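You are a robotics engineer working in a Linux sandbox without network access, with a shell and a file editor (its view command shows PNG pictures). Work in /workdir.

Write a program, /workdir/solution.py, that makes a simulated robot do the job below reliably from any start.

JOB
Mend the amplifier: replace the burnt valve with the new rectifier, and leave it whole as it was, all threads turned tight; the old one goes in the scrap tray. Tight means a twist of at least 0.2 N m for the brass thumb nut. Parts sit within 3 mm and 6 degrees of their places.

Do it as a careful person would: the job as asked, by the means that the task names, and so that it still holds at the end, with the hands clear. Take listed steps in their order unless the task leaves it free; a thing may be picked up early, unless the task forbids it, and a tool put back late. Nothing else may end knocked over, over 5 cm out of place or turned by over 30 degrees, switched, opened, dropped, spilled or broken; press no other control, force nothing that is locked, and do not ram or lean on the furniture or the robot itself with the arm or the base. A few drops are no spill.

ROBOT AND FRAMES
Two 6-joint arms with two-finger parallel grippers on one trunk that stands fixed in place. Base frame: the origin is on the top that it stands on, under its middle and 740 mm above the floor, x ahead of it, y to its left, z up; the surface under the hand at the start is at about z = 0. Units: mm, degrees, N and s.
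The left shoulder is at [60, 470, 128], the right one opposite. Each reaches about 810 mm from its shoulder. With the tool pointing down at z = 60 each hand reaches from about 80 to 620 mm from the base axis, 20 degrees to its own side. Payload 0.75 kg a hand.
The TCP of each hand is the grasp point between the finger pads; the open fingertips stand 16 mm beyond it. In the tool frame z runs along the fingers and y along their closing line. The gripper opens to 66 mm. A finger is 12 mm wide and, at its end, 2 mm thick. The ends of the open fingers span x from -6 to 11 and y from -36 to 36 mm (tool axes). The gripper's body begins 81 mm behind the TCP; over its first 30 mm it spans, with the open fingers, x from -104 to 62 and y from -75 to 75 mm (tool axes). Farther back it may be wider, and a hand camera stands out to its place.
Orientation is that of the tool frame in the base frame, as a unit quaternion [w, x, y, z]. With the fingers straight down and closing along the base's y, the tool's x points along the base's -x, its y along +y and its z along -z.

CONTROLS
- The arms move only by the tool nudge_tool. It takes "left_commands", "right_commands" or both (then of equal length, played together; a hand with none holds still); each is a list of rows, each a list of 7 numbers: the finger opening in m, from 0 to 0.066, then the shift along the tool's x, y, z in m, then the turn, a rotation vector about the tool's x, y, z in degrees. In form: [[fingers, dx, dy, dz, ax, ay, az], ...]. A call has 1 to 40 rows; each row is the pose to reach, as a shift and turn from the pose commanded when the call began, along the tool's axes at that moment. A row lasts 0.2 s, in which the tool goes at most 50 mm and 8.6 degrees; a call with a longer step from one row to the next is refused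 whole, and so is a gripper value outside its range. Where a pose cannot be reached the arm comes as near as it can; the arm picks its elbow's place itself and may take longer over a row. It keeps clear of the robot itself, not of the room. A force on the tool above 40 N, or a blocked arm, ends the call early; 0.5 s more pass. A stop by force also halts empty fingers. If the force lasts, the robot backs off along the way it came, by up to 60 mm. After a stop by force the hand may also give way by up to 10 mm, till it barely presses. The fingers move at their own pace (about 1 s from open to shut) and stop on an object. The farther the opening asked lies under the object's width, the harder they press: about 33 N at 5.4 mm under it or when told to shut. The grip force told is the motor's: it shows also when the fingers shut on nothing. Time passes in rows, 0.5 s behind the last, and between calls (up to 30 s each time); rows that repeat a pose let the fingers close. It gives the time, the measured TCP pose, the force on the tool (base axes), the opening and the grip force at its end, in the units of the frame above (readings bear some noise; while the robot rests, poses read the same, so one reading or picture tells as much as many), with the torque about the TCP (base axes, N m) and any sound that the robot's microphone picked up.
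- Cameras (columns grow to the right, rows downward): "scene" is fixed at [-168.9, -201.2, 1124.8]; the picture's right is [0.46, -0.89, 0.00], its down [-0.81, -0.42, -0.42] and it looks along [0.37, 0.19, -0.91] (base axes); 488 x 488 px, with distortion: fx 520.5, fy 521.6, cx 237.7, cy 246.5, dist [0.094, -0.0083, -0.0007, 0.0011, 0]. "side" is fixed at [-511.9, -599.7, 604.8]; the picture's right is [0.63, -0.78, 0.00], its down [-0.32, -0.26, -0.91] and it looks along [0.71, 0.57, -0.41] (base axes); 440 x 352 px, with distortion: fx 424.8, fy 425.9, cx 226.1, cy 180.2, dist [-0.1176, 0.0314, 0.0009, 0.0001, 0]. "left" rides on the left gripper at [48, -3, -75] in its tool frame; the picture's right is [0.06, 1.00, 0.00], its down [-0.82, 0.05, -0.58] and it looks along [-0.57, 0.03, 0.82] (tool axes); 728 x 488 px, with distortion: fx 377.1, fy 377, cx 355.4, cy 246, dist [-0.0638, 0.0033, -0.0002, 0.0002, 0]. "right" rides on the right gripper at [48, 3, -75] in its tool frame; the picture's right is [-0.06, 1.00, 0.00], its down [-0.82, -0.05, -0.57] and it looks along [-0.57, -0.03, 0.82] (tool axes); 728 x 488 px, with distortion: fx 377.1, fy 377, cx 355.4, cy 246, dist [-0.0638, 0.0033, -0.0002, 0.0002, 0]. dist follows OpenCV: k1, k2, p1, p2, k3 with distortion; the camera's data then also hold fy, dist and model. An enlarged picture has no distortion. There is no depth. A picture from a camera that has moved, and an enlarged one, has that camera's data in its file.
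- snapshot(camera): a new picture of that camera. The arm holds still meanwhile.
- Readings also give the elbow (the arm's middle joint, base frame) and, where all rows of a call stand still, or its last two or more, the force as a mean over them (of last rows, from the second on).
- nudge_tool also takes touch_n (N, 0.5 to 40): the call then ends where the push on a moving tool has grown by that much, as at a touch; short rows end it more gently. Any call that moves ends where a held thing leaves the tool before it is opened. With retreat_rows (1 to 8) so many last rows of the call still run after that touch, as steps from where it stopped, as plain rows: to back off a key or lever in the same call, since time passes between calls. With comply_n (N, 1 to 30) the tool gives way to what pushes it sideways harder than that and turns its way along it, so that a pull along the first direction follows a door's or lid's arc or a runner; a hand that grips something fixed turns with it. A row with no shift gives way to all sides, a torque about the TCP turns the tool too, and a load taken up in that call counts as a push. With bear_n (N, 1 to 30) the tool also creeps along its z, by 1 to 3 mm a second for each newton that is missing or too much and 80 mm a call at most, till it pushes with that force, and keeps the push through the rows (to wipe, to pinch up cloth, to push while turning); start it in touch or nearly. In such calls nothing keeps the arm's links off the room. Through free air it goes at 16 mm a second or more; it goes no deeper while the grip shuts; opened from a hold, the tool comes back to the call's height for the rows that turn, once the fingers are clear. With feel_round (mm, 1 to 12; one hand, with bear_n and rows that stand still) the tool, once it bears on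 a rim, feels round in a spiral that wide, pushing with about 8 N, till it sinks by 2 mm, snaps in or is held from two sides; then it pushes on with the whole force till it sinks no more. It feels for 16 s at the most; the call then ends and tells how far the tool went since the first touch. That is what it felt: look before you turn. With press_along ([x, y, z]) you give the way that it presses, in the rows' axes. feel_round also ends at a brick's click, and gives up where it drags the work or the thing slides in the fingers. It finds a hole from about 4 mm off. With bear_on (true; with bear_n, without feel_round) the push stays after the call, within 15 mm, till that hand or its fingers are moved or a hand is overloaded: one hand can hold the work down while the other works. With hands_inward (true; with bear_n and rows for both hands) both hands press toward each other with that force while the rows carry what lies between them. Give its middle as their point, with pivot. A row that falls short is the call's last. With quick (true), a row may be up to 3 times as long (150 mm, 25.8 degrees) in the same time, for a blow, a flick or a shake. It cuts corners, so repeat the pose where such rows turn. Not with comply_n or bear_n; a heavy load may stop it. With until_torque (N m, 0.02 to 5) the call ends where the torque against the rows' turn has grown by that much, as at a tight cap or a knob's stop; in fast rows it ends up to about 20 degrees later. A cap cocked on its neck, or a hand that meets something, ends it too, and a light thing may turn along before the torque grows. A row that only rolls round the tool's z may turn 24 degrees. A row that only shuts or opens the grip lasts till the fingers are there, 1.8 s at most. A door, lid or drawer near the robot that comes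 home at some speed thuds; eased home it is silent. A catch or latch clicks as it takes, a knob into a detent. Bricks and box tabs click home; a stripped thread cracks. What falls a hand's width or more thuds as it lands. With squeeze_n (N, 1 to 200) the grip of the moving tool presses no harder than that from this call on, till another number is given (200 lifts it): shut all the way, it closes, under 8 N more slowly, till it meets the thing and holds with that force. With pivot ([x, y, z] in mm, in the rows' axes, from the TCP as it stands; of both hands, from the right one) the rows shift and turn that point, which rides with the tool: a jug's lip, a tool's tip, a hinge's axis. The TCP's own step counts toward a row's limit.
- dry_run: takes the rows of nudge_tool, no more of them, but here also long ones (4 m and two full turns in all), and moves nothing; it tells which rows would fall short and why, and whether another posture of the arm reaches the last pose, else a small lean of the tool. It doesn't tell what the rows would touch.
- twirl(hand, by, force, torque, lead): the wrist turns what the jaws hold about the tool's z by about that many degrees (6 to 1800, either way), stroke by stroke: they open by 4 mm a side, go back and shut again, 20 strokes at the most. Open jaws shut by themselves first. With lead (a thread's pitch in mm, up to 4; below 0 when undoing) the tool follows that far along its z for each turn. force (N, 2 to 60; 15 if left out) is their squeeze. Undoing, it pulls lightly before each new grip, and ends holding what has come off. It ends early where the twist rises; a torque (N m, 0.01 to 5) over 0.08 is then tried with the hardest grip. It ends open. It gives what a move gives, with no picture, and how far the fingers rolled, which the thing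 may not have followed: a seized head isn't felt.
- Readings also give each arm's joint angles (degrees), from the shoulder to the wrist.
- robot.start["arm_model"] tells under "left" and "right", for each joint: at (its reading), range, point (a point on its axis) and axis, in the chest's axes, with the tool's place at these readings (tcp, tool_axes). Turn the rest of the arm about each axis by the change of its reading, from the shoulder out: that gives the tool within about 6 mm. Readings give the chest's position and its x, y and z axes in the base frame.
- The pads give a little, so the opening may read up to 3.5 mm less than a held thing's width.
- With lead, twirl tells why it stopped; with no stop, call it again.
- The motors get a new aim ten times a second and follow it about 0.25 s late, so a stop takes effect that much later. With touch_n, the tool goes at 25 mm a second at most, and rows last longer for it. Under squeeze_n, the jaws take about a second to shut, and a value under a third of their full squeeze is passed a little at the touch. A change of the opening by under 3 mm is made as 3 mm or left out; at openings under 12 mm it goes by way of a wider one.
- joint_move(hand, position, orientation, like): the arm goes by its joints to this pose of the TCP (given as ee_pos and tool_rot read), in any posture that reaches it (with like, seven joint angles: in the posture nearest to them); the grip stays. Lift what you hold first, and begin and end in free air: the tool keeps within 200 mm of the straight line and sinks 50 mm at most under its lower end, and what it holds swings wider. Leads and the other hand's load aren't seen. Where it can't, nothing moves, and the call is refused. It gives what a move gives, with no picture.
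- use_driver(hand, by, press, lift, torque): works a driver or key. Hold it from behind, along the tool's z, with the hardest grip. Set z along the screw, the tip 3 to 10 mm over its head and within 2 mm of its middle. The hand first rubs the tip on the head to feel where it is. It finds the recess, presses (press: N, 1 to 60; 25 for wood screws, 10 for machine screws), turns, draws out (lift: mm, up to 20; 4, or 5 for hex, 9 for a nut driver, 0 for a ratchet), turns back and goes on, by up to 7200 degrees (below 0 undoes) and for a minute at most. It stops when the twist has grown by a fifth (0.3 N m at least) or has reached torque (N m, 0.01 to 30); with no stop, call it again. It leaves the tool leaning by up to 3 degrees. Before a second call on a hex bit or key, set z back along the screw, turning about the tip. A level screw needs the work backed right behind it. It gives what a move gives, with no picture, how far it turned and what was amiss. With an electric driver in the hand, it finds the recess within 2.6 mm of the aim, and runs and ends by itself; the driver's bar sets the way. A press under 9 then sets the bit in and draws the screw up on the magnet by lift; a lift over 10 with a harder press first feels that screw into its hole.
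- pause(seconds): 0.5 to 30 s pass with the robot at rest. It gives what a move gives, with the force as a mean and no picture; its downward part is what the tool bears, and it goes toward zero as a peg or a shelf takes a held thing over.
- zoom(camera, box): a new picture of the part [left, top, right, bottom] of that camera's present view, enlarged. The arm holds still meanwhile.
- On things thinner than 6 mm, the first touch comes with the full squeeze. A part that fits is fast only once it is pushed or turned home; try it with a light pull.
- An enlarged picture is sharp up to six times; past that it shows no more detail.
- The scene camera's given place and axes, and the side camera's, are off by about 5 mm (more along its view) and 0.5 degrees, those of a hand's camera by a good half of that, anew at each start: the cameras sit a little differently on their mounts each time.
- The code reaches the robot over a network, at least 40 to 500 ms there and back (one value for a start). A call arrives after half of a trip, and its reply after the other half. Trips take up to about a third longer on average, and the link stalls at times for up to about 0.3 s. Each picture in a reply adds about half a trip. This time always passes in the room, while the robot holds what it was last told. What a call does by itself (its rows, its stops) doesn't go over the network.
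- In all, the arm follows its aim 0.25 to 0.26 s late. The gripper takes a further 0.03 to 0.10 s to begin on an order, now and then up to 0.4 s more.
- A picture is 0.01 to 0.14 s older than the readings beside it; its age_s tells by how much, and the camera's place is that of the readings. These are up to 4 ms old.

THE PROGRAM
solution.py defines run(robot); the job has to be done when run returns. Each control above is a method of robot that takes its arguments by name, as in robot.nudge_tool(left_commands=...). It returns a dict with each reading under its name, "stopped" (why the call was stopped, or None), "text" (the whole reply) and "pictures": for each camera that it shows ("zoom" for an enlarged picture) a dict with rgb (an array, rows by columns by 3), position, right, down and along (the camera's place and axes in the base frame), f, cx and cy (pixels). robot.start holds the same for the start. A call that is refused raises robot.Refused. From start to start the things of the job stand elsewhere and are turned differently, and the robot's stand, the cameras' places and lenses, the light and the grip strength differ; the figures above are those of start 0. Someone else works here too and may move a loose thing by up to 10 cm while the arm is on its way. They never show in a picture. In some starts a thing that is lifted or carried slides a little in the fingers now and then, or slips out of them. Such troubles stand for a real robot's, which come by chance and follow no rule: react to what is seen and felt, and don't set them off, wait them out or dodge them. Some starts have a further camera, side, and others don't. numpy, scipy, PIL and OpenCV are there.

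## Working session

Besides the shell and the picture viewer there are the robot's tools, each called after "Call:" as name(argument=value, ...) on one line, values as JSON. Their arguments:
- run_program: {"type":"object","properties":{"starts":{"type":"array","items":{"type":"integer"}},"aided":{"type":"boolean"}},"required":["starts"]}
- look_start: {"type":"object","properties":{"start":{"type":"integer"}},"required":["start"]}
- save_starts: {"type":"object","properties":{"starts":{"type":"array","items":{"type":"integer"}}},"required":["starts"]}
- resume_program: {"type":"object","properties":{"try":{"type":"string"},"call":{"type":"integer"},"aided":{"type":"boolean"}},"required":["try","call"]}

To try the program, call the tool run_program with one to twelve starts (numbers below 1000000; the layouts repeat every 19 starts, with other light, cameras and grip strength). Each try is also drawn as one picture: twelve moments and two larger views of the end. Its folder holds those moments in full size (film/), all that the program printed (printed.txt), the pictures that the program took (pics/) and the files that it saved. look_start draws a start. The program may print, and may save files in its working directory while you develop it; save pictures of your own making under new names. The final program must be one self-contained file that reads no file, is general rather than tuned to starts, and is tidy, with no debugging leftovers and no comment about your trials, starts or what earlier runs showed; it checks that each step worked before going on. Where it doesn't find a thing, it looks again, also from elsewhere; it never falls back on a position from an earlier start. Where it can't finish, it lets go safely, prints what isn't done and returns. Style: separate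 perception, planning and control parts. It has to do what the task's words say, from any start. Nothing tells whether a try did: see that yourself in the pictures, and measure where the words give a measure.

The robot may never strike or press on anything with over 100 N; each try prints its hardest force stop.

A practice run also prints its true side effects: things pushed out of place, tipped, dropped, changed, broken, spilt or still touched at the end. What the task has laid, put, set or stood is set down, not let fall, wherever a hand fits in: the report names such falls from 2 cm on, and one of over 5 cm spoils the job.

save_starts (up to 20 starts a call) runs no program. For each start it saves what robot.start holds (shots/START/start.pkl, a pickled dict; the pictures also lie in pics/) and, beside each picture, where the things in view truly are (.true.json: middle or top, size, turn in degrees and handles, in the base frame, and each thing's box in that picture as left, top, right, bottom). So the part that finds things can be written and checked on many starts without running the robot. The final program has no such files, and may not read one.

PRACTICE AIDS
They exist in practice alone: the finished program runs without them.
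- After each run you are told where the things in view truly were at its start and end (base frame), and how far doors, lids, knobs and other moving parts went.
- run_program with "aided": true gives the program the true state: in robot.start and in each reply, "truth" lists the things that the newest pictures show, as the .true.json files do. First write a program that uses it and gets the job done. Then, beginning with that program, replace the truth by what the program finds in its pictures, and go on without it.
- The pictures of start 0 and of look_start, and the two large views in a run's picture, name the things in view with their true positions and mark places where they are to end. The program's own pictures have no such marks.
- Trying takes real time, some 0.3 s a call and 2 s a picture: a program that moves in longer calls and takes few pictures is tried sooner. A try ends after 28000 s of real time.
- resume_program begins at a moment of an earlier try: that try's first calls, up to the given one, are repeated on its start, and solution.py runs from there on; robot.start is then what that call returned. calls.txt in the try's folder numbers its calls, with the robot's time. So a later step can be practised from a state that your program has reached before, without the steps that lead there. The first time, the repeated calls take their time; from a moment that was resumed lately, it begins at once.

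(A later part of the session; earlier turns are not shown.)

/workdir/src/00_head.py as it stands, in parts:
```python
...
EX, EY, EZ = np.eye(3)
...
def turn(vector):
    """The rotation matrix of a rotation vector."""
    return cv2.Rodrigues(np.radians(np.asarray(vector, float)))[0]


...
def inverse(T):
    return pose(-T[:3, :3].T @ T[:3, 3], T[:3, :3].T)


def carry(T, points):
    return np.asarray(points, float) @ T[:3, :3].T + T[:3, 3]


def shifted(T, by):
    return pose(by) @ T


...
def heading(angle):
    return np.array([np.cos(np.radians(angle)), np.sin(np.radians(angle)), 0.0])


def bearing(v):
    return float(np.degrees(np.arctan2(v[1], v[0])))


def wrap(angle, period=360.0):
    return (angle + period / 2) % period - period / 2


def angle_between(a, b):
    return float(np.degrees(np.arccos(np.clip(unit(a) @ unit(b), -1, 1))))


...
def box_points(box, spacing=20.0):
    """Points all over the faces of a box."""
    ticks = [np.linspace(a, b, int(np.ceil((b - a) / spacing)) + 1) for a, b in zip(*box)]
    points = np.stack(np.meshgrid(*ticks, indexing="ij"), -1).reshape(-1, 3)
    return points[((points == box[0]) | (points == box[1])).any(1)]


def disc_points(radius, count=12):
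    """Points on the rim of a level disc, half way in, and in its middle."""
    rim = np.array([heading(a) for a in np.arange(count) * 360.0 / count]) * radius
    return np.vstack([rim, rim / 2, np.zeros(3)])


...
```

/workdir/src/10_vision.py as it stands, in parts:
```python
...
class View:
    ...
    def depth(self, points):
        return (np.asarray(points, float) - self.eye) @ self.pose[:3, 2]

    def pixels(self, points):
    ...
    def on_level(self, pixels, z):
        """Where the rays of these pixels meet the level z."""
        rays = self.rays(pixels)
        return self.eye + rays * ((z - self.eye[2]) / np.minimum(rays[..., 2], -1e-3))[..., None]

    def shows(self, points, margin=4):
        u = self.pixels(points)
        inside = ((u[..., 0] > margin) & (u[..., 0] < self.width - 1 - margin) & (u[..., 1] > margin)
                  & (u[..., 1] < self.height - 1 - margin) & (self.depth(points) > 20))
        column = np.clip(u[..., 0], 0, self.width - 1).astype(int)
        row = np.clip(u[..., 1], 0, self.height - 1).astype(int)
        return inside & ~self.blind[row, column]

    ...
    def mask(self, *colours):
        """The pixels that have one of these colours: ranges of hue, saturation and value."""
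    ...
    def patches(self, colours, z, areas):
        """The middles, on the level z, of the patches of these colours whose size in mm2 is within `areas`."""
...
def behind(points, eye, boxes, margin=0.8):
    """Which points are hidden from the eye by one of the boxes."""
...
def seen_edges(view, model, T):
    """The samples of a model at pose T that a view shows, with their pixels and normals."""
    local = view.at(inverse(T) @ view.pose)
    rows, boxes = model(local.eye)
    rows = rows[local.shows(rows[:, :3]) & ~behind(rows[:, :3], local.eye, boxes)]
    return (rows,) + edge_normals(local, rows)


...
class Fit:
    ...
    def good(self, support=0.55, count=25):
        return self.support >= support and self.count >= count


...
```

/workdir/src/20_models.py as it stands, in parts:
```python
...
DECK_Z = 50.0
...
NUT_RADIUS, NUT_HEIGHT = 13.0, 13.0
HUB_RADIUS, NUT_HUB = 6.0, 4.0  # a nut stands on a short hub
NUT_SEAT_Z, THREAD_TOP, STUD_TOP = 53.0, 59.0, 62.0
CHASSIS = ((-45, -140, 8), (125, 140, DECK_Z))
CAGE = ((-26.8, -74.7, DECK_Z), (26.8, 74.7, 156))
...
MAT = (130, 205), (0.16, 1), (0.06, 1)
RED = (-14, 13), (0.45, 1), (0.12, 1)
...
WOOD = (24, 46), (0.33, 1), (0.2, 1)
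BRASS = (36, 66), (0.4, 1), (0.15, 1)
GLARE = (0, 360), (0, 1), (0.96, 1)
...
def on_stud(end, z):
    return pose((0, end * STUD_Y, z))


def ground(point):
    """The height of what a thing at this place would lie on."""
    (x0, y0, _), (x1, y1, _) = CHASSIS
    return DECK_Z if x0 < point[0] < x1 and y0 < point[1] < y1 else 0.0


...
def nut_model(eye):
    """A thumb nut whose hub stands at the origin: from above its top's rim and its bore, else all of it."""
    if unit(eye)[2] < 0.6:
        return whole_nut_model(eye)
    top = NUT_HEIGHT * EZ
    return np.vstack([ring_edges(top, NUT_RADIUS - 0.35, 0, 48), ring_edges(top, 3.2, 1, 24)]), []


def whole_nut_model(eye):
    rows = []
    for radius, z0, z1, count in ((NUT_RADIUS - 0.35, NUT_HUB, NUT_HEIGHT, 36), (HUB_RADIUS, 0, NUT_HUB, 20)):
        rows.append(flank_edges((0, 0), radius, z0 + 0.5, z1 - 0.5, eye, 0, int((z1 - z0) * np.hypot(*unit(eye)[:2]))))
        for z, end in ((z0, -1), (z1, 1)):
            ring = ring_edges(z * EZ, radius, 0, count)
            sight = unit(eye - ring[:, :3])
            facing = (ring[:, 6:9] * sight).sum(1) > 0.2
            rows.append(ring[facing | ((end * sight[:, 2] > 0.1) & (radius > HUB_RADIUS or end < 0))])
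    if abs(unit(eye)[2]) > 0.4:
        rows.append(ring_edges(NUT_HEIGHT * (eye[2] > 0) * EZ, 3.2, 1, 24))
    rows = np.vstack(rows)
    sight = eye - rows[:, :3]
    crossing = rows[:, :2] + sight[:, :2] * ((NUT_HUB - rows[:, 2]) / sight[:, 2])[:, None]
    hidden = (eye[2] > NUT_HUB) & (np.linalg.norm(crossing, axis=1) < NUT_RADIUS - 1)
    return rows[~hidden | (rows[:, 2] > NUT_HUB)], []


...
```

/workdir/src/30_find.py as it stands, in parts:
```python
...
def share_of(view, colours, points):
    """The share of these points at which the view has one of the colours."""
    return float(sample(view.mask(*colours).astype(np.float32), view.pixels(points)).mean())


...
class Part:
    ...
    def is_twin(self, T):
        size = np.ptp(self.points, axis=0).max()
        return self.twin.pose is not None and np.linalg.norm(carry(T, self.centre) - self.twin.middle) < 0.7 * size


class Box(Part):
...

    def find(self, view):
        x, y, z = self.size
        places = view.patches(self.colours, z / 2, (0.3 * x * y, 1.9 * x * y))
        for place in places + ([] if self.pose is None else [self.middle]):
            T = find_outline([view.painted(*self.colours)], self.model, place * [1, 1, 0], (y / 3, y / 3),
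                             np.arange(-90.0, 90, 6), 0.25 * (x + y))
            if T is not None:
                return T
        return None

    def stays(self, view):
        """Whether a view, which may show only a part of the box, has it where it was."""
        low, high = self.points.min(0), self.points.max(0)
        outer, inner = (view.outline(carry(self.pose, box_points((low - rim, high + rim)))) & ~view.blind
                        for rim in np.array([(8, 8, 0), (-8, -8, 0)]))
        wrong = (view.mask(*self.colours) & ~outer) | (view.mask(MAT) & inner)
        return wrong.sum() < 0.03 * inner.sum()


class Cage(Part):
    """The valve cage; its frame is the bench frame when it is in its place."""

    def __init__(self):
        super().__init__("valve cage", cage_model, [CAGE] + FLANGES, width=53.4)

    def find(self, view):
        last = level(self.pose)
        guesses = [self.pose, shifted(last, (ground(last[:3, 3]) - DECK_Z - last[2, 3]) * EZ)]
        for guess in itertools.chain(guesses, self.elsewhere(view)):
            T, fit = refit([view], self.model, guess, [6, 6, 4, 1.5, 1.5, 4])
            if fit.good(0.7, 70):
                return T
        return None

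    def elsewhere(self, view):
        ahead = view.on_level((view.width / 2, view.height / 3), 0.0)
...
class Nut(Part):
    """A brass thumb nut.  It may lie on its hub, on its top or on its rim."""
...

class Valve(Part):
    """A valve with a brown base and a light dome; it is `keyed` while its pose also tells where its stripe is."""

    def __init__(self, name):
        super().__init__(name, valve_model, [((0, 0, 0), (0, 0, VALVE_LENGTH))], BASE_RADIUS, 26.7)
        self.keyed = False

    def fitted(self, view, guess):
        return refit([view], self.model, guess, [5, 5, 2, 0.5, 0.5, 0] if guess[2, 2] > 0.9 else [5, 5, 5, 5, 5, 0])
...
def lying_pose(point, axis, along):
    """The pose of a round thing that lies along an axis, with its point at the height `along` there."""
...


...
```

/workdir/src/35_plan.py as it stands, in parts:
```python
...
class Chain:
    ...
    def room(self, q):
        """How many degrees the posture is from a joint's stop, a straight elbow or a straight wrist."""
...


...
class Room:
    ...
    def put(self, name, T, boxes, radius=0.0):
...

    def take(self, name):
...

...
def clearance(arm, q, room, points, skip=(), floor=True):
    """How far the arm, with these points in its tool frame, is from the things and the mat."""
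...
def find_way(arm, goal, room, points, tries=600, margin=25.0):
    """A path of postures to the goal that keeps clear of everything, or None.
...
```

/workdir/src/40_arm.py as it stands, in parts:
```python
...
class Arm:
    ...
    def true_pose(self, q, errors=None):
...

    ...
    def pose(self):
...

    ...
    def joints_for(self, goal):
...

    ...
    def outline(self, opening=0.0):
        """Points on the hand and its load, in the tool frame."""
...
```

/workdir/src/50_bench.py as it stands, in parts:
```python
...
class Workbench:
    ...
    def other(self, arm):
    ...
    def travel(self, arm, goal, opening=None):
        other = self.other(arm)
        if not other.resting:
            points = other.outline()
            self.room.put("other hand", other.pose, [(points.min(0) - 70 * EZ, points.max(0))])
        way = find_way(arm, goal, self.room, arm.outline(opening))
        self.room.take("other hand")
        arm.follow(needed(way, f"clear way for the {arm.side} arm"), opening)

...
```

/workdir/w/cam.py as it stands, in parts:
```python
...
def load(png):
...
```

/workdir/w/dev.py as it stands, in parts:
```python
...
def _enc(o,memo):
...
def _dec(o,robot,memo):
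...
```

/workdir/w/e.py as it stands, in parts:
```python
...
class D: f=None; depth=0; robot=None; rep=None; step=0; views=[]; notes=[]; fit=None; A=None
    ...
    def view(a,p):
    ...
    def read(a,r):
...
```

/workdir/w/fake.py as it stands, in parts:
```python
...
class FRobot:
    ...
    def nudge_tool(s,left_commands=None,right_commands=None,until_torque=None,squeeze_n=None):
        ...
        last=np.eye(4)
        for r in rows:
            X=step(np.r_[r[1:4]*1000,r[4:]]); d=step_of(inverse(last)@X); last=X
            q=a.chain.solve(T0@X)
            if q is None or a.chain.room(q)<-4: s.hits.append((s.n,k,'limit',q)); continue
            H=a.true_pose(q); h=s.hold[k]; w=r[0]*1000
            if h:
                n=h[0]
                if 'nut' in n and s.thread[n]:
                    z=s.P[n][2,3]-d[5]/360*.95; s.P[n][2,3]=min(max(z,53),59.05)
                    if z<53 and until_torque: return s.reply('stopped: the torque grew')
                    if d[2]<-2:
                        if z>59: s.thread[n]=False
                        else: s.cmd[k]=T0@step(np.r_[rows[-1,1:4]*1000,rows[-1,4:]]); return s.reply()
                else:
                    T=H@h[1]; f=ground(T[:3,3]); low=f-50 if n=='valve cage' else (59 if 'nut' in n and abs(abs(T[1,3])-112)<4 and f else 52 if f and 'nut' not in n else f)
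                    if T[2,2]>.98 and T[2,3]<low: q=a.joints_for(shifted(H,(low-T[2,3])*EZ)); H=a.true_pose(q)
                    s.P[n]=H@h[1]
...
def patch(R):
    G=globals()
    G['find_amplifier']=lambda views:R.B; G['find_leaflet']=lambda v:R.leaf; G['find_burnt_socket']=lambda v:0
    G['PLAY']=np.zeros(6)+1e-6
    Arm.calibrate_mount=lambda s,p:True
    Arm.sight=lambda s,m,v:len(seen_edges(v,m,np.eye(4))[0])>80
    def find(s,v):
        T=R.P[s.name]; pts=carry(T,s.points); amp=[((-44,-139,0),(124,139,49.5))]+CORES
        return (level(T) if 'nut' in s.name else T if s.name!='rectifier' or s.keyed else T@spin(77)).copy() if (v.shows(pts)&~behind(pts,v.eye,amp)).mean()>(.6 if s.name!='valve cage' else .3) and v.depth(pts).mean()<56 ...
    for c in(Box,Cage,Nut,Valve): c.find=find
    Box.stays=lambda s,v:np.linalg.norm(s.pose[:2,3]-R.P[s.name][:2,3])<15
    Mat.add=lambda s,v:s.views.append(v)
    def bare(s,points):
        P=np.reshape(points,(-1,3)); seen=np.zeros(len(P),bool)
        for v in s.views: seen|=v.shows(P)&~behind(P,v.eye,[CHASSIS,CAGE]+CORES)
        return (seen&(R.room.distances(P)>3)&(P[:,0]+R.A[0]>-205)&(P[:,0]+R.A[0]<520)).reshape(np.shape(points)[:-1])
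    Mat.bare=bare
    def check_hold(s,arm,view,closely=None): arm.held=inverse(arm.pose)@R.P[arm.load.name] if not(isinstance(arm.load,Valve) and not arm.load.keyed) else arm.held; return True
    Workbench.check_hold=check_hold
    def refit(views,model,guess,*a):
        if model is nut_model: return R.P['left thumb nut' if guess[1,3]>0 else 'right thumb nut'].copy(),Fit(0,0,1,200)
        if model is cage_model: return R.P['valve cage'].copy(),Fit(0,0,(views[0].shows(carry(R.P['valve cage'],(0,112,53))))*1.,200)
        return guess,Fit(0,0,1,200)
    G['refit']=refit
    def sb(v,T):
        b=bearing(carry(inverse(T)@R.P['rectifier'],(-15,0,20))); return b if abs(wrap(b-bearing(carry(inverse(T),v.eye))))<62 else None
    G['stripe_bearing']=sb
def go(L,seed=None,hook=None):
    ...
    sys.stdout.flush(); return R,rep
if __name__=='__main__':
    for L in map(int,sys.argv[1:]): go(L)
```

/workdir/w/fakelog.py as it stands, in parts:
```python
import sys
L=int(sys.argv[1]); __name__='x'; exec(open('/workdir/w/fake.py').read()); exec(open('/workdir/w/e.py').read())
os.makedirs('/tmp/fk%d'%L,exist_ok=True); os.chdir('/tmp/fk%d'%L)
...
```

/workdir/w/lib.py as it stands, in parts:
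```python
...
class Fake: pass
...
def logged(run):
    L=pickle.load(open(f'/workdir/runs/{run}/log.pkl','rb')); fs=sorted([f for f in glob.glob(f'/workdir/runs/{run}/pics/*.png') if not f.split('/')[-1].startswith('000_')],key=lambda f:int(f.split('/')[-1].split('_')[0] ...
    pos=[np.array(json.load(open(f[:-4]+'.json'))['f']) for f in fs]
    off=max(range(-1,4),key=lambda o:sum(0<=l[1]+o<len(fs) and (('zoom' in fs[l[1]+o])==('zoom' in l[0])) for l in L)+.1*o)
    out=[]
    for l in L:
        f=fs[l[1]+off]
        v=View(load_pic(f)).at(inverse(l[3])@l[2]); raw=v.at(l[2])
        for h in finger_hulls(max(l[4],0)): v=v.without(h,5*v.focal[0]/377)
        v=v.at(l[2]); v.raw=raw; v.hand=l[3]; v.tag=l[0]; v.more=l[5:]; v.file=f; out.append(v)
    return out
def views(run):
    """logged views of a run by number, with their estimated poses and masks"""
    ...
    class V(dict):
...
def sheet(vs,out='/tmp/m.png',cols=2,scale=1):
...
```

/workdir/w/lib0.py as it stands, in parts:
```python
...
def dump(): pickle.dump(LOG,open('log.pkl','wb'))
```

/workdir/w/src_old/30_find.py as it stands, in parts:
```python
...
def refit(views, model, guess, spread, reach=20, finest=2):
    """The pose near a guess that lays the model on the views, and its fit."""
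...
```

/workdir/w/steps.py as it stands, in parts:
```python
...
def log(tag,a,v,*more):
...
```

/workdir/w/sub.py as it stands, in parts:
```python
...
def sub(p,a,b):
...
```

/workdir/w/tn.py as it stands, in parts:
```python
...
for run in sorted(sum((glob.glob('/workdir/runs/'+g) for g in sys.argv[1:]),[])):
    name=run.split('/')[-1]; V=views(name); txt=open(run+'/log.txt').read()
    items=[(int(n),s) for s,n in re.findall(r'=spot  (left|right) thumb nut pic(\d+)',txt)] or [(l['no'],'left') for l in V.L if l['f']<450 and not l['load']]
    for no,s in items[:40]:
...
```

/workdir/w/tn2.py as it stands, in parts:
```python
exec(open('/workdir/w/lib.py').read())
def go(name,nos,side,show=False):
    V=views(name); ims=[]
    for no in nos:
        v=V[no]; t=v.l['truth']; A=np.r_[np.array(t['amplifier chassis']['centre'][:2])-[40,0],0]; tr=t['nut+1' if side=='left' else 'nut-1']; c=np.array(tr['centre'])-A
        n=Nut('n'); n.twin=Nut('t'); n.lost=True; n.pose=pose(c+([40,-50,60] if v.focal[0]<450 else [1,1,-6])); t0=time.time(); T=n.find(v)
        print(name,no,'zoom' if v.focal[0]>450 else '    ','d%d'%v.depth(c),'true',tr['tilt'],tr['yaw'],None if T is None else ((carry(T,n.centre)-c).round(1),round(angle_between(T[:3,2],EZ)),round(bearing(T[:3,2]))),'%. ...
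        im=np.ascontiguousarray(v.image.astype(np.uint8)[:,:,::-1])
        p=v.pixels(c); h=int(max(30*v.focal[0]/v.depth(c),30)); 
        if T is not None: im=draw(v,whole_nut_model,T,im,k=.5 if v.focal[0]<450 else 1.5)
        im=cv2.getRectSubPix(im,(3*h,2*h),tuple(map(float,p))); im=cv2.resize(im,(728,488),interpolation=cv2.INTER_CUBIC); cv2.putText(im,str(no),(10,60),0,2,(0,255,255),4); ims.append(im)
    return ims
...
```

View /tmp/m.png

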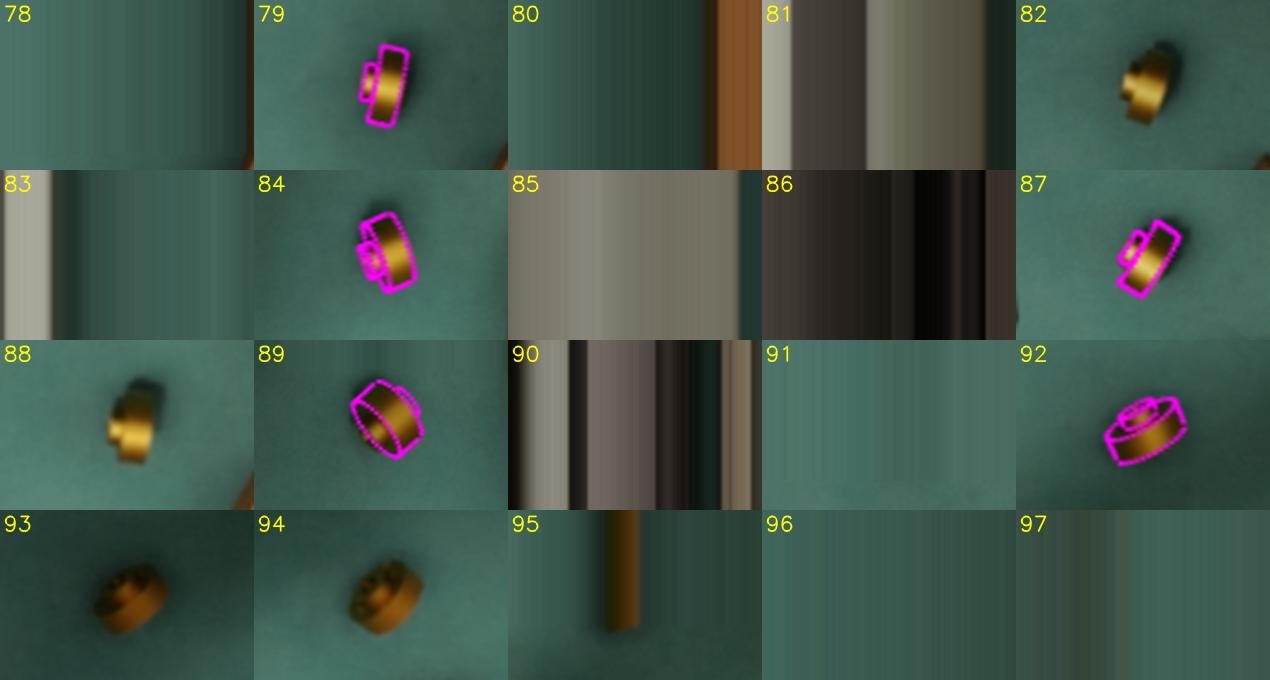

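```bash
cd /workdir && cat > /tmp/ed.py <<'EOF'
exec(open('/workdir/w/sub.py').read())
import re
f='/workdir/src/30_find.py'; s=open(f).read()
a=s.index('    def find(self, view):\n        if self.upright and not self.lost:'); b=s.index('class Valve(Part)')
new='''    def find(self, view):
        brass, found = view.mask(BRASS, GLARE), []
        hulls = [np.vstack([disc_points(radius)[:12] + z * EZ for z in (z0, z1)])
                 for radius, z0, z1 in ((NUT_RADIUS, NUT_HUB, NUT_HEIGHT), (HUB_RADIUS, 0, NUT_HUB))]

        def overlap(T):
            shape = np.any([view.outline(carry(T, hull)) for hull in hulls], 0) & ~view.blind
            around = view.outline(carry(T, self.centre) + box_points(((-18,) * 3, (18,) * 3), 36))
            return (shape & brass).sum() / max((shape | (brass & around)).sum(), 1)

        places = [self.middle] + [place for z in (0.0, DECK_Z) for place in view.patches(
            [BRASS, GLARE], z + 9, (150, 1100)) if ground(place) == z]
        for place in places:
            foot = np.r_[place[:2], ground(place)]
            middle = view.on_level(view.pixels(place), foot[2] + NUT_RADIUS)
            on_rim = sorted((lying_pose(middle, heading(a), 8) for a in range(0, 360, 15)), key=overlap)[-6:]
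            for guess in [pose(foot), pose(foot + NUT_HEIGHT * EZ, turn(180 * EX))] + on_rim:
                spread = [4, 4, 3, 0, 0, 0] if abs(guess[2, 2]) > 0.5 else [4, 1, 4, 0, 8, 0]
                T, fit = refit([view], whole_nut_model, guess, spread, 12)
                if fit.good(0.45, 25) and overlap(T) > 0.5 and self.rests(view, T) and not self.is_twin(T):
                    as_it_was = not self.lost and T[:3, 2] @ self.pose[:3, 2] > 0.9
                    way = np.linalg.norm(T[:3, 3] - self.pose[:3, 3])
                    found.append((fit.support + overlap(T) + 0.08 * as_it_was - way / 1000, T))
        self.dbg=sorted(((round(m,2),round(angle_between(T[:3,2],EZ)),round(bearing(T[:3,2])),round(overlap(T),2)) for m,T in found),reverse=True)
        return max(found, key=lambda pair: pair[0])[1] if found else None

    def rests(self, view, T):
        """Whether a pose lies on the amplifier's deck, on the mat or in the tray."""
        middle = carry(T, self.centre)
        if ground(middle):
            return abs(middle[2] - 12 - DECK_Z) < 12
        return share_of(view, [MAT, RED], middle * [1, 1, 0] + disc_points(NUT_RADIUS + 12)[:12]) > 0.4


'''
open(f,'w').write(s[:a]+new+s[b:])
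sub('/workdir/src/20_models.py','BRASS = (36, 66), (0.4, 1), (0.15, 1)','BRASS = (26, 100), (0.42, 1), (0.05, 1)')
EOF
cp src/30_find.py /tmp/30_old.py; python3 /tmp/ed.py; grep -n BRASS src/*.py | cut -c1-80; cat > w/tn3.py <<'EOF'
exec(open('/workdir/w/lib.py').read())
import re,collections
res=collections.Counter(); ims=[]
def one(name,v,s,lost):
    t=v.l['truth']; A=np.r_[np.array(t['amplifier chassis']['centre'][:2])-[40,0],0]; tr=t['nut+1' if s=='left' else 'nut-1']; c=np.array(tr['centre'])-A
    vis=v.shows(c+disc_points(14)).all() and not behind(c[None],v.eye,[CHASSIS,CAGE])[0]
    n=Nut('n'); n.twin=Nut('t'); n.twin.pose=v.l['parts'][('right' if s=='left' else 'left')+' thumb nut']; n.lost=lost
    n.pose=pose(c+([40,-50,60] if lost else [1.5,-1,-6.5])); T=n.find(v); e=''
    if T is None: k='none' if vis else 'ok-none'
    else:
        e=(carry(T,n.centre)-c).round(1); ti=angle_between(T[:3,2],EZ)
        k='ok' if np.linalg.norm(e)<4 and abs(ti-tr['tilt'])<20 else 'state' if np.linalg.norm(e)<9 else 'WRONG'
        if k=='ok' and 45<ti<135 and abs(wrap(bearing(T[:3,2])-{106:15,-44:46,-35:55}.get(tr['yaw'],0)))>15: k='turned'
    d=v.depth(c); res[(int(tr['tilt']+45)//90*90,'near' if d<200 else 'far',k)]+=1
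    D_=n.dbg; rival=next((x for x in D_ if x[1]!=D_[0][1] or (x[1]==90 and abs(wrap(x[2]-D_[0][2]))>40)),None)
    if k not in('ok','ok-none') or (k=='ok' and rival and D_[0][0]-rival[0]<.1 and d<200):
        print(name,v.no,'d%d'%d,lost,k,e,tr['tilt'],D_[:1],rival)
        p=v.pixels(c if k!='WRONG' else T[:3,3]); h=int(max(30*v.focal[0]/v.depth(c),30)); im=np.ascontiguousarray(v.image.astype(np.uint8)[:,:,::-1])
        im=cv2.resize(cv2.getRectSubPix(im,(3*h,2*h),tuple(map(float,p))),(728,488)); cv2.putText(im,name[-2:]+':'+str(v.no),(10,60),0,2,(0,255,255),4); ims.append(im)
for run in sorted(sum((glob.glob('/workdir/runs/'+g) for g in sys.argv[1:]),[])):
    name=run.split('/')[-1]; V=views(name); txt=open(run+'/log.txt').read()
    items=[(int(n),s) for s,n in re.findall(r'=spot  (left|right) thumb nut pic(\d+)',txt)]
    if name.startswith('031'): items=[(l['no'],'left') for l in V.L if l['f']<450 and not l['load'] and l['no']>5]
    for no,s in items[:44]: one(name,V[no],s,name.startswith('031') or len(items)>10)
for k,v in sorted(res.items()): print(k,v)
if ims: sheet(ims[:20],cols=5,scale=.3)
EOF
OMP_NUM_THREADS=1 python3 w/tn3.py '031*' '025*' '024*' 2>&1 | cut -c1-170
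```

```text
src/20_models.py:40:BRASS = (36, 66), (0.4, 1), (0.15, 1)
src/30_find.py:192:        brass, found = view.mask(BRASS, GLARE), []
src/30_find.py:202:            [BRASS, GLARE], z + 9, (150, 1100)) if ground(pla
025_start57 62 d308 True none  33 [] None
025_start57 63 d297 True none  33 [] None
025_start57 64 d269 True none  33 [] None
025_start57 65 d329 True none  33 [] None
025_start57 70 d347 True none  33 [] None
025_start63 92 d284 True none  90 [] None
025_start63 93 d303 True none  90 [] None
025_start63 94 d313 True none  90 [] None
025_start63 98 d270 True none  90 [] None
025_start63 99 d354 True none  90 [] None
025_start63 101 d293 True none  90 [] None
025_start63 102 d141 True none  90 [] None
025_start63 104 d334 True turned [3.4 0.8 0.9] 90 [(np.float64(1.4), 90, -166, np.float64(0.67))] (np.float64(1.39), 90, 15, np.float64(0.69))
025_start63 105 d285 True none  90 [] None
025_start63 107 d321 True state [ 4.7 -2.2  0.8] 90 [(np.float64(1.44), 90, 15, np.float64(0.73))] (np.float64(1.22), 90, -165, np.float64(0.66))
025_start63 111 d146 True none  90 [] None
025_start63 114 d287 True none  90 [] None
025_start63 116 d320 True state [ 5.  -2.4  1. ] 90 [(np.float64(1.33), 90, 13, np.float64(0.72))] (np.float64(1.19), 90, -167, np.float64(0.65))
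031_start60 6 d148 True none  90 [] None
031_start60 16 d140 True none  180 [] None
031_start60 21 d188 True state [ 0.  -0.4 -3.1] 180 [(np.float64(1.83), 0, -145, np.float64(0.93))] (np.float64(1.65), 180, -167, np.float64(0.93))
031_start60 23 d150 True none  180 [] None
(0, 'far', 'none') 5
(0, 'far', 'ok-none') 5
(0, 'near', 'ok') 37
(0, 'near', 'ok-none') 3
(90, 'far', 'none') 8
(90, 'far', 'ok') 17
(90, 'far', 'ok-none') 9
(90, 'far', 'state') 2
(90, 'far', 'turned') 1
(90, 'near', 'none') 3
(90, 'near', 'ok') 2
(90, 'near', 'ok-none') 3
(180, 'far', 'ok') 2
(180, 'near', 'none') 2
(180, 'near', 'state') 1Traceback (most recent call last):
  File "/tmp/ed.py", line 41, in <module>
    sub('/workdir/src/20_models.py','BRASS = (36, 66), (0.4, 1), (0.15, 1)','BRASS = (26, 100), (0.42, 1), (0.05, 1)')
    ~~~^^^^^^^^^^^^^^^^^^^^^^^^^^^^^^^^^^^^^^^^^^^^^^^^^^^^^^^^^^^^^^^^^^^^^^^^^^^^^^^^^^^^^^^^^^^^^^^^^^^^^^^^^^^^^^^
  File "<string>", line 4, in sub
  File "<string>", line 2, in rd
FileNotFoundError: [Errno 2] No such file or directory: '/workdir/src//workdir/src/20_models.py'
```

```bash
cd /workdir && cat w/sub.py | head -20; sed -i 's/^BRASS = .*/BRASS = (26, 100), (0.42, 1), (0.05, 1)/' src/20_models.py; sed -i 's/round(m,2),round(angle/round(float(m),2),round(angle/; s/round(overlap(T),2))/round(float(overlap(T)),2))/' src/30_find.py; OMP_NUM_THREADS=1 python3 w/tn3.py '031*' '025*' '024*' 2>&1 | cut -c1-150
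```

```text
import re
def rd(p): return open('/workdir/src/'+p).read()
def sub(p,a,b):
    s=rd(p); assert s.count(a)==1,(p,a,s.count(a)); open('/workdir/src/'+p,'w').write(s.replace(a,b))
def put(p,name,new,indent=''):
    """replace def/class `name` (up to the next def/class/comment at the same or lower indent)"""
    L=rd(p).split('\n'); i=[k for k,l in enumerate(L) if re.match(indent+r'(def|class) '+name+r'\b',l)]; assert len(i)==1,(name,i); i=i[0]
    j=i+1
    while j<len(L) and (not L[j].strip() or L[j].startswith(indent+' ')): j+=1
    while not L[j-1].strip(): j-=1
    L[i:j]=new.strip('\n').split('\n') if new else []
    open('/workdir/src/'+p,'w').write('\n'.join(L))
M='    '
025_start57 62 d308 True state [ 2.7 -0.8 -6.3] 33 [(1.18, 0, -52, 0.78)] None
025_start57 63 d297 True none  33 [] None
025_start57 64 d269 True state [ 0.9 -1.  -3.3] 33 [(1.43, 0, -157, 0.89)] (0.95, 90, -131, 0.58)
025_start57 65 d329 True state [ 1.6  1.9 -5. ] 33 [(1.31, 0, -67, 0.86)] (1.24, 90, -103, 0.85)
025_start57 70 d347 True state [ 1.9  4.  -5.2] 33 [(1.39, 0, -53, 0.87)] (1.33, 90, -131, 0.89)
025_start57 72 d362 True state [3.  0.8 1. ] 33 [(1.44, 90, -139, 0.89)] (1.27, 90, 28, 0.87)
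025_start63 99 d354 True turned [3.7 1.1 0.8] 90 [(1.66, 90, -163, 0.83)] (1.57, 90, 16, 0.8)
025_start63 107 d321 True state [ 4.9 -2.4  0.9] 90 [(1.49, 90, 19, 0.82)] (1.31, 90, -165, 0.73)
025_start63 116 d320 True state [ 4.9 -2.2  1.1] 90 [(1.41, 90, 13, 0.82)] (1.28, 90, -167, 0.74)
025_start63 117 d392 True state [ 5.1 -1.8  0.9] 90 [(1.14, 90, 13, 0.59)] (1.14, 90, -177, 0.59)
031_start60 16 d140 True state [ 0.7 -1.2 -4.2] 180 [(1.55, 0, -29, 0.87)] None
031_start60 21 d188 True state [ 0.  -0.4 -3.1] 180 [(1.84, 0, -145, 0.94)] (1.66, 180, -167, 0.94)
031_start60 23 d150 True state [ 0.7 -2.1 -4. ] 180 [(1.55, 0, -55, 0.87)] None
(0, 'far', 'none') 1
(0, 'far', 'ok-none') 4
(0, 'far', 'state') 5
(0, 'near', 'ok') 37
(0, 'near', 'ok-none') 3
(90, 'far', 'ok') 24
(90, 'far', 'ok-none') 9
(90, 'far', 'state') 3
(90, 'far', 'turned') 1
(90, 'near', 'ok') 5
(90, 'near', 'ok-none') 3
(180, 'far', 'ok') 2
(180, 'near', 'state') 3
```

View /tmp/m.png

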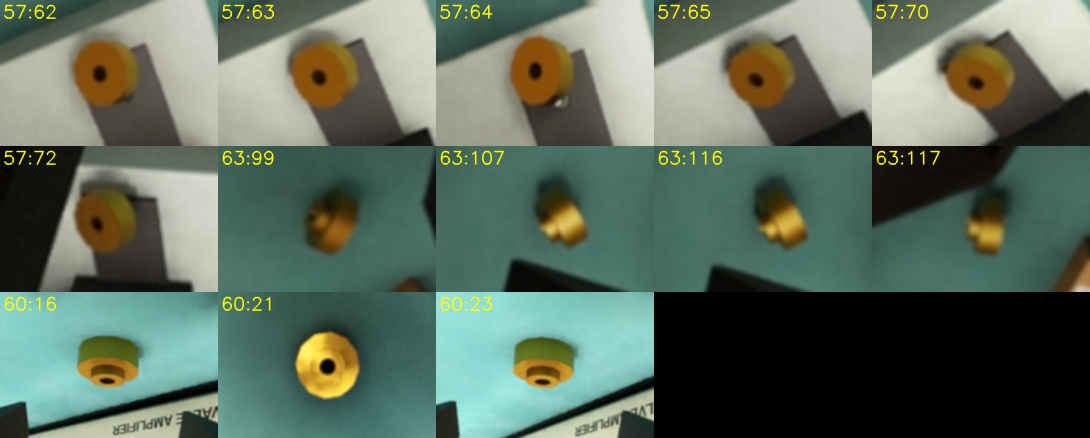

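```bash
cd /workdir && cat > /tmp/ed.py <<'EOF'
exec(open('/workdir/w/sub.py').read())
sub('30_find.py','''            foot = np.r_[place[:2], ground(place)]
            middle = view.on_level(view.pixels(place), foot[2] + NUT_RADIUS)
            on_rim = sorted((lying_pose(middle, heading(a), 8) for a in range(0, 360, 15)), key=overlap)[-6:]
            for guess in [pose(foot), pose(foot + NUT_HEIGHT * EZ, turn(180 * EX))] + on_rim:
''','''            high, low, middle = (view.on_level(view.pixels(place), ground(place) + z) for z in (8, 5, NUT_RADIUS))
            on_rim = sorted((lying_pose(middle, heading(a), 8) for a in range(0, 360, 15)), key=overlap)[-6:]
            for guess in [pose(high - 8 * EZ), pose(low + 8 * EZ, turn(180 * EX))] + on_rim:
''')
EOF
python3 /tmp/ed.py;  OMP_NUM_THREADS=1 python3 w/tn3.py '031*' '025*' '024*' 2>&1 | cut -c1-150 | grep -v "start57\|start63"
```

```text
031_start60 16 d140 True state [ 0.8 -1.3 -4.2] 180 [(1.55, 0, -23, 0.87)] (1.54, 180, -85, 0.89)
031_start60 17 d312 True state [-0.   0.8  0.3] 180 [(1.41, 0, 88, 0.65)] (1.4, 180, -94, 0.67)
031_start60 21 d188 True state [ 0.  -0.4 -3.1] 180 [(1.84, 0, -145, 0.94)] (1.66, 180, -167, 0.94)
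031_start60 23 d150 True ok [ 1.  -2.6 -0.4] 180 [(1.57, 180, -78, 0.89)] (1.55, 0, -51, 0.87)
(0, 'far', 'none') 1
(0, 'far', 'ok-none') 4
(0, 'far', 'state') 5
(0, 'near', 'ok') 37
(0, 'near', 'ok-none') 3
(90, 'far', 'ok') 24
(90, 'far', 'ok-none') 9
(90, 'far', 'state') 3
(90, 'far', 'turned') 1
(90, 'near', 'ok') 5
(90, 'near', 'ok-none') 3
(180, 'far', 'ok') 1
(180, 'far', 'state') 1
(180, 'near', 'ok') 1
(180, 'near', 'state') 2
```

```bash
cd /workdir && cat > /tmp/t.py <<'EOF'
exec(open('/workdir/w/lib.py').read())
V=views('031_start60'); ims=[]
for no in (16,24):
    v=V[no]; t=v.l['truth']; A=np.r_[np.array(t['amplifier chassis']['centre'][:2])-[40,0],0]; c=np.array(t['nut+1']['centre'])-A
    for g in (pose(c-10*EZ),pose(c+6.5*EZ,turn(180*EX))):
        T,fit=refit([v],whole_nut_model,g,[4,4,3,0,0,0],30 if no==24 else 12,2 if no==16 else 5); print(no,fit.support,fit.count,T[:3,3].round(1),c)
        im=np.ascontiguousarray(v.image.astype(np.uint8)[:,:,::-1]); p=v.pixels(c); h=int(16*v.focal[0]/v.depth(c)); k=728/(3*h)
        im=cv2.resize(cv2.getRectSubPix(im,(3*h,2*h),tuple(map(float,p))),(728,488),interpolation=cv2.INTER_CUBIC)
        rows,px,n=seen_edges(v,whole_nut_model,T)
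        for q in (px-p)*k+[364,244]: cv2.circle(im,(int(q[0]),int(q[1])),3,(255,0,255),-1)
        ims.append(im)
sheet(ims,cols=2,scale=.6)
EOF
OMP_NUM_THREADS=1 python3 /tmp/t.py
```

```text
16 0.776595744680851 73 [-94.  102.4  -3.9] [-95. 104.   7.]
16 0.74 74 [-93.9 102.4  13. ] [-95. 104.   7.]
24 0.5894736842105263 56 [-94.3 102.5  -3.1] [-95. 104.   7.]
24 0.5148514851485149 52 [-94.4 102.7  14. ] [-95. 104.   7.]
```

View /tmp/m.png

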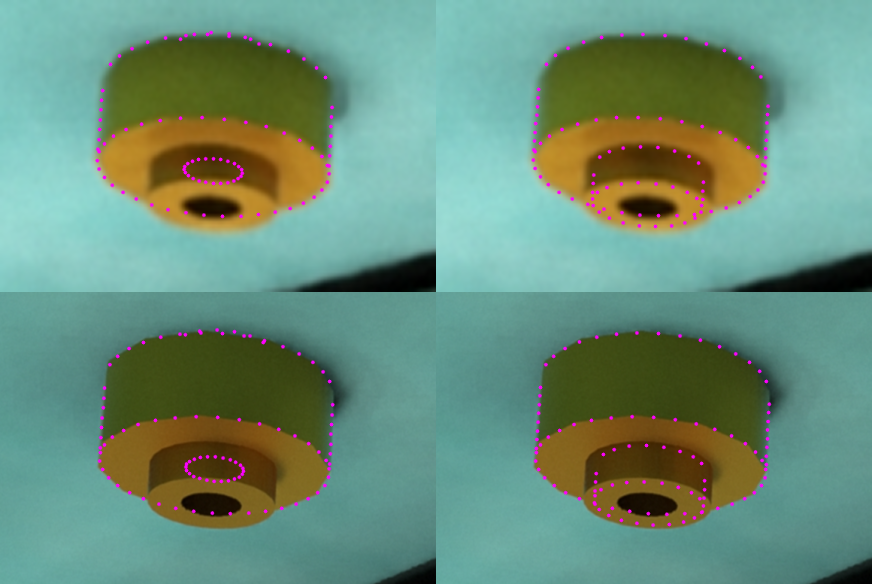

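```bash
cd /workdir && sed -i 's/^HUB_RADIUS, NUT_HUB = 6.0, 4.0/HUB_RADIUS, NUT_HUB = 7.0, 4.0/; s/if abs(unit(eye)\[2\]) > 0.4:/if abs(unit(eye)[2]) > 0.25:/' src/20_models.py;  OMP_NUM_THREADS=1 python3 w/tn3.py '031*' '025*' '024*' 2>&1 | cut -c1-150 | grep -v "start57"
```

```text
025_start63 107 d321 True state [ 4.7 -2.2  0.9] 90 [(1.57, 90, 15, 0.8)] (1.3, 90, -164, 0.7)
025_start63 108 d388 True state [ 6.  -1.4  0.9] 90 [(1.33, 90, -168, 0.71)] (1.23, 90, 14, 0.56)
025_start63 116 d320 True state [ 5.2 -2.7  1. ] 90 [(1.42, 90, 14, 0.81)] (1.29, 90, -166, 0.71)
031_start60 21 d188 True state [ 0.  -0.4 -3.1] 180 [(1.84, 0, -145, 0.94)] (1.74, 180, -80, 0.94)
(0, 'far', 'ok-none') 4
(0, 'far', 'state') 6
(0, 'near', 'ok') 37
(0, 'near', 'ok-none') 3
(90, 'far', 'ok') 25
(90, 'far', 'ok-none') 9
(90, 'far', 'state') 3
(90, 'near', 'ok') 5
(90, 'near', 'ok-none') 3
(180, 'far', 'ok') 2
(180, 'near', 'ok') 2
(180, 'near', 'state') 1
```

```bash
cd /workdir && sed -i '/self.dbg=/d' src/30_find.py && python3 - <<'EOF'
s=open('/workdir/w/fake.py').read()
s=s.replace("    G['refit']=refit\n","    G['refit']=refit; G['find_held_cage']=lambda w,c,g:R.P['valve cage'].copy() if all(v.shows(carry(R.P['valve cage'],(0,112,53))) for v in w) else None\n")
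open('/workdir/w/fake.py','w').write(s)
EOF
export OMP_NUM_THREADS=1; (timeout 560 python3 w/fake.py 0 1 2 3 4 5 6 7 8 > /tmp/f1.txt 2>&1 & timeout 560 python3 w/fake.py 9 10 11 12 13 14 15 16 17 18 > /tmp/f2.txt 2>&1; wait); cut -c1-330 /tmp/f1.txt /tmp/f2.txt
```

```text
0 None [0 0 1 1 1] 0:2c/0p/3s/0cpu 1:17c/9p/21s/3cpu 2:45c/5p/156s/9cpu 3:47c/5p/161s/10cpu 4:26c/4p/35s/7cpu [[75.0, 312.0], [-75.0, -187.0], [-245.0, -185.0]] 5:29c/5p/45s/5cpu 6:65c/14p/98s/11cpu 7:46c/14p/58s/5cpu TROUBLE the thread does not take the right thumb nut @put_nut_on>start_nut FAILED screw the right thumb nut tigh
1 None [0 0 0 1 1] 0:2c/0p/6s/1cpu 1:17c/9p/23s/3cpu 2:46c/5p/157s/10cpu 3:47c/5p/162s/11cpu 4:26c/4p/34s/8cpu [[-25.0, 212.0], [-50.0, -237.0], [-265.0, -145.0]] 5:30c/5p/48s/6cpu 6:74c/17p/111s/25cpu TROUBLE found no clear way for the right arm @travel>needed FAILED put the cage back
    HIT (301, 'right', ['mast']) [-265. -145.  298.]
2 None [0 0 1 1 1] 0:2c/0p/6s/1cpu 1:17c/9p/22s/2cpu 2:46c/5p/158s/10cpu 3:47c/5p/162s/9cpu 4:26c/4p/35s/7cpu [[-175.0, 162.0], [-75.0, -187.0], [-265.0, -130.0]] 5:31c/5p/52s/5cpu 6:58c/12p/75s/10cpu 7:46c/14p/61s/8cpu TROUBLE the thread does not take the right thumb nut @put_nut_on>start_nut FAILED screw the right thumb nut ti
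3 None [0 0 1 1 1] 0:2c/0p/6s/1cpu 1:17c/9p/21s/3cpu 2:45c/5p/156s/8cpu 3:46c/5p/160s/10cpu 4:26c/4p/35s/8cpu [[-25.0, 212.0], [-50.0, -212.0], [-245.0, -250.0]] 5:30c/5p/48s/5cpu 6:79c/15p/112s/14cpu 7:48c/14p/63s/6cpu TROUBLE the thread does not take the right thumb nut @put_nut_on>start_nut FAILED screw the right thumb nut ti
9 None [0 0 0 1 1] 0:2c/0p/6s/1cpu 1:17c/9p/23s/3cpu 2:46c/5p/157s/10cpu 3:47c/5p/162s/10cpu 4:26c/4p/34s/5cpu [[-75.0, 187.0], [-50.0, -237.0], [-265.0, -145.0]] 5:30c/5p/48s/5cpu 6:59c/12p/82s/12cpu TROUBLE found no clear way for the right arm @travel>needed FAILED put the cage back
    HIT (286, 'right', ['mast']) [-265. -145.  298.]
10 None [0 0 0 1 1] 0:2c/0p/4s/0cpu 1:17c/9p/23s/3cpu 2:46c/5p/158s/10cpu 3:48c/5p/165s/11cpu 4:26c/4p/34s/6cpu [[-200.0, 112.0], [-50.0, -237.0], [-265.0, -145.0]] 5:30c/5p/48s/4cpu 6:78c/14p/120s/38cpu TROUBLE found no clear way for the right arm @travel>needed FAILED put the cage back
    HIT (306, 'right', ['mast']) [-265. -145.  298.]
11 None [0 0 0 1 1] 0:2c/0p/4s/0cpu 1:17c/9p/23s/3cpu 2:46c/5p/157s/9cpu 3:47c/5p/162s/10cpu 4:26c/4p/34s/6cpu [[-125.0, 137.0], [-50.0, -237.0], [-265.0, -145.0]] 5:30c/5p/48s/5cpu 6:71c/17p/100s/15cpu TROUBLE found no clear way for the right arm @travel>needed FAILED put the cage back
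    HIT (298, 'right', ['mast']) [-265. -145.  298.]
```

```bash
cd /workdir && python3 - <<'EOF'
s=open('/workdir/w/fake.py').read()
s=s.replace("""                n=h[0]
                if 'nut' in n and s.thread[n]:""","""                n=h[0]
                if 'nut' in n and d[5]>5 and abs(abs(s.P[n][1,3])-112)<1.5 and abs(s.P[n][0,3])<1.5 and s.P[n][2,3]<59.3 and not s.thread[n]: s.thread[n]=True; s.P[n]=on_stud(np.sign(s.P[n][1,3]),59)
                if 'nut' in n and s.thread[n]:""")
open('/workdir/w/fake.py','w').write(s)
EOF
cat > /tmp/t.py <<'EOF'
exec(open('/workdir/w/fake.py').read().replace("__name__=='__main__'","0"))
class Stop(Exception): pass
def hook(i,R,rep,out):
    if i==7:
        tr=rep.travel
        def travel(arm,goal,opening=None):
            try: tr(arm,goal,opening)
            except Trouble:
                o=rep.other(arm); pts=arm.outline(opening); room=rep.room
                p=o.outline(); room.put('other hand',o.pose,[(p.min(0)-70*EZ,p.max(0))])
                print('A',R.A,'from',arm.place.round(),'to',goal[:3,3].round(),'other',o.place.round())
                for q in (arm.q,arm.joints_for(goal)):
                    print(arm.chain.room(q),{n:round(clearance(arm,q,room,pts,[m for m in room.things if m!=n],False)) for n in room.things})
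                room.take('other hand'); print('without other',find_way(arm,goal,room,pts) is not None)
                pickle.dump(_enc(rep,{}),open('/tmp/rep.pkl','wb'))
                raise Stop
        rep.travel=travel
try: go(1,hook=hook)
except Stop: pass
EOF
OMP_NUM_THREADS=1 python3 /tmp/t.py 2>&1 | tail -8
```

```text
A [115.  60.   0.] from [-265. -145.  123.] to [  0.  -0. 256.] other [-116.  231.  227.]
53.09641845721825 {'left drum': 173, 'left box': 173, 'right drum': 173, 'right box': 173, 'mast foot': 73, 'mast': 46, 'unseen': 173, 'chassis': 173, 'valves': 173, 'stud 1': 173, 'stud -1': 173, 'scrap tray': 173, 'stand': 173, 'leaflet': 173, 'left thumb nut': 173, 'right thumb nut': 173, 'burnt valve': 173, 'other hand': 173}
12.822964589517369 {'left drum': 168, 'left box': 249, 'right drum': 163, 'right box': 288, 'mast foot': 74, 'mast': 80, 'unseen': 259, 'chassis': 68, 'valves': 17, 'stud 1': 101, 'stud -1': 101, 'scrap tray': 157, 'stand': 161, 'leaflet': 210, 'left thumb nut': 167, 'right thumb nut': 182, 'burnt valve': 189, 'other hand': 85}
without other False
```

```bash
cd /workdir && grep -h "=cage_place" runs/02[345]_*/log.txt | awk '{$1="";$2="";print}' | cut -c1-90 | head -20; cat > /tmp/t.py <<'EOF'
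exec(open('/workdir/w/lib.py').read())
rep=_dec(pickle.load(open('/tmp/rep.pkl','rb')),None,{}); arm=rep.right; room=rep.room; pts=arm.outline()
goal=shifted(inverse(arm.held),113*EZ); q0,q1=arm.q.copy(),arm.joints_for(goal); print(q0.round(),q1.round())
back=arm.pose; arm.q=q1; t=time.time(); p=find_way(arm,back,room,pts,tries=0); print(p and [ (arm.true_pose(q)[:3,3].round().tolist(),round(clearance(arm,q,room,pts))) for q in p[::2]],time.time()-t)
EOF
OMP_NUM_THREADS=1 python3 /tmp/t.py
```

```text
  =cage_place R -> T([-240.8 -184.6 -50. ] b-30.0 z[0. 0. 1.])
  =cage_place R -> None cpu11
  =cage_place R -> None cpu12
  =cage_place R -> None cpu13
  =cage_place R -> None cpu11
  =cage_place R -> None cpu17
  =cage_place R -> None cpu15
  =cage_place R -> T([-162.9 -286.4 -50. ] b60.0 z[0. 0. 1.])
  =cage_place R -> T([ 149.9 -482.8 -50. ] b-30.0 z[0. 0. 1.]) cpu20
  =cage_place R -> T([-240.8 -184.7 -50. ] b-30.0 z[0. 0. 1.])
  =cage_place R -> T([-255.9 -179.7 -50. ] b0.0 z[0. 0. 1.])
  =cage_place R -> T([-196.4 -249.7 -50. ] b60.0 z[0. 0. 1.])
  =cage_place R -> T([-270.7 -97.5 -50. ] b0.0 z[0. 0. 1.])
  =cage_place R -> T([-241.8 -185.2 -50. ] b-30.0 z[0. 0. 1.])
  =cage_place R -> T([-257.4 -142.9 -50. ] b0.0 z[0. 0. 1.])
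  =cage_place R -> T([-267.8 -166.9 -50. ] b0.0 z[0. 0. 1.])
  =cage_place R -> T([-240.9 -251.4 -50. ] b30.0 z[0. 0. 1.]) cpu3
  =cage_place R -> T([-234.6 -186.3 -50. ] b0.0 z[0. 0. 1.])
  =cage_place R -> T([-235.3 -186.5 -50. ] b0.0 z[0. 0. 1.])
  =cage_place R -> T([-171.3 -244.7 -50. ] b60.0 z[0. 0. 1.])Traceback (most recent call last):
  File "/tmp/t.py", line 2, in <module>
    rep=_dec(pickle.load(open('/tmp/rep.pkl','rb')),None,{}); arm=rep.right; room=rep.room; pts=arm.outline()
  File "src", line 2496, in _dec
  File "src", line 2501, in _dec
  File "src", line 2496, in _dec
  File "src", line 2471, in _mk
KeyError: 'FRobot'
```

```bash
cd /workdir && sed -i '1s/.*/exec(open("\/workdir\/w\/fake.py").read().replace("__name__==\x27__main__\x27","0"))/' /tmp/t.py && OMP_NUM_THREADS=1 python3 /tmp/t.py 2>&1 | tail -4; grep -l "cage_place R -> None" runs/02[345]_*/log.txt
```

```text
[121.  12.  95.  -6.  64.  33.] [ 84.  35.  33.   1. 102.  -6.]
[([0.0, 1.0, 286.0], 41), ([-2.0, -27.0, 328.0], 83), ([-8.0, -87.0, 343.0], 98), ([-15.0, -155.0, 344.0], 92), ([-23.0, -226.0, 329.0], 89), ([-60.0, -260.0, 316.0], 59), ([-124.0, -269.0, 316.0], 59), ([-184.0, -293.0, 316.0], 66), ([-213.0, -242.0, 271.0], 52), ([-238.0, -197.0, 217.0], 35), ([-257.0, -160.0, 156.0], 34)] 1.2418639659881592
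```

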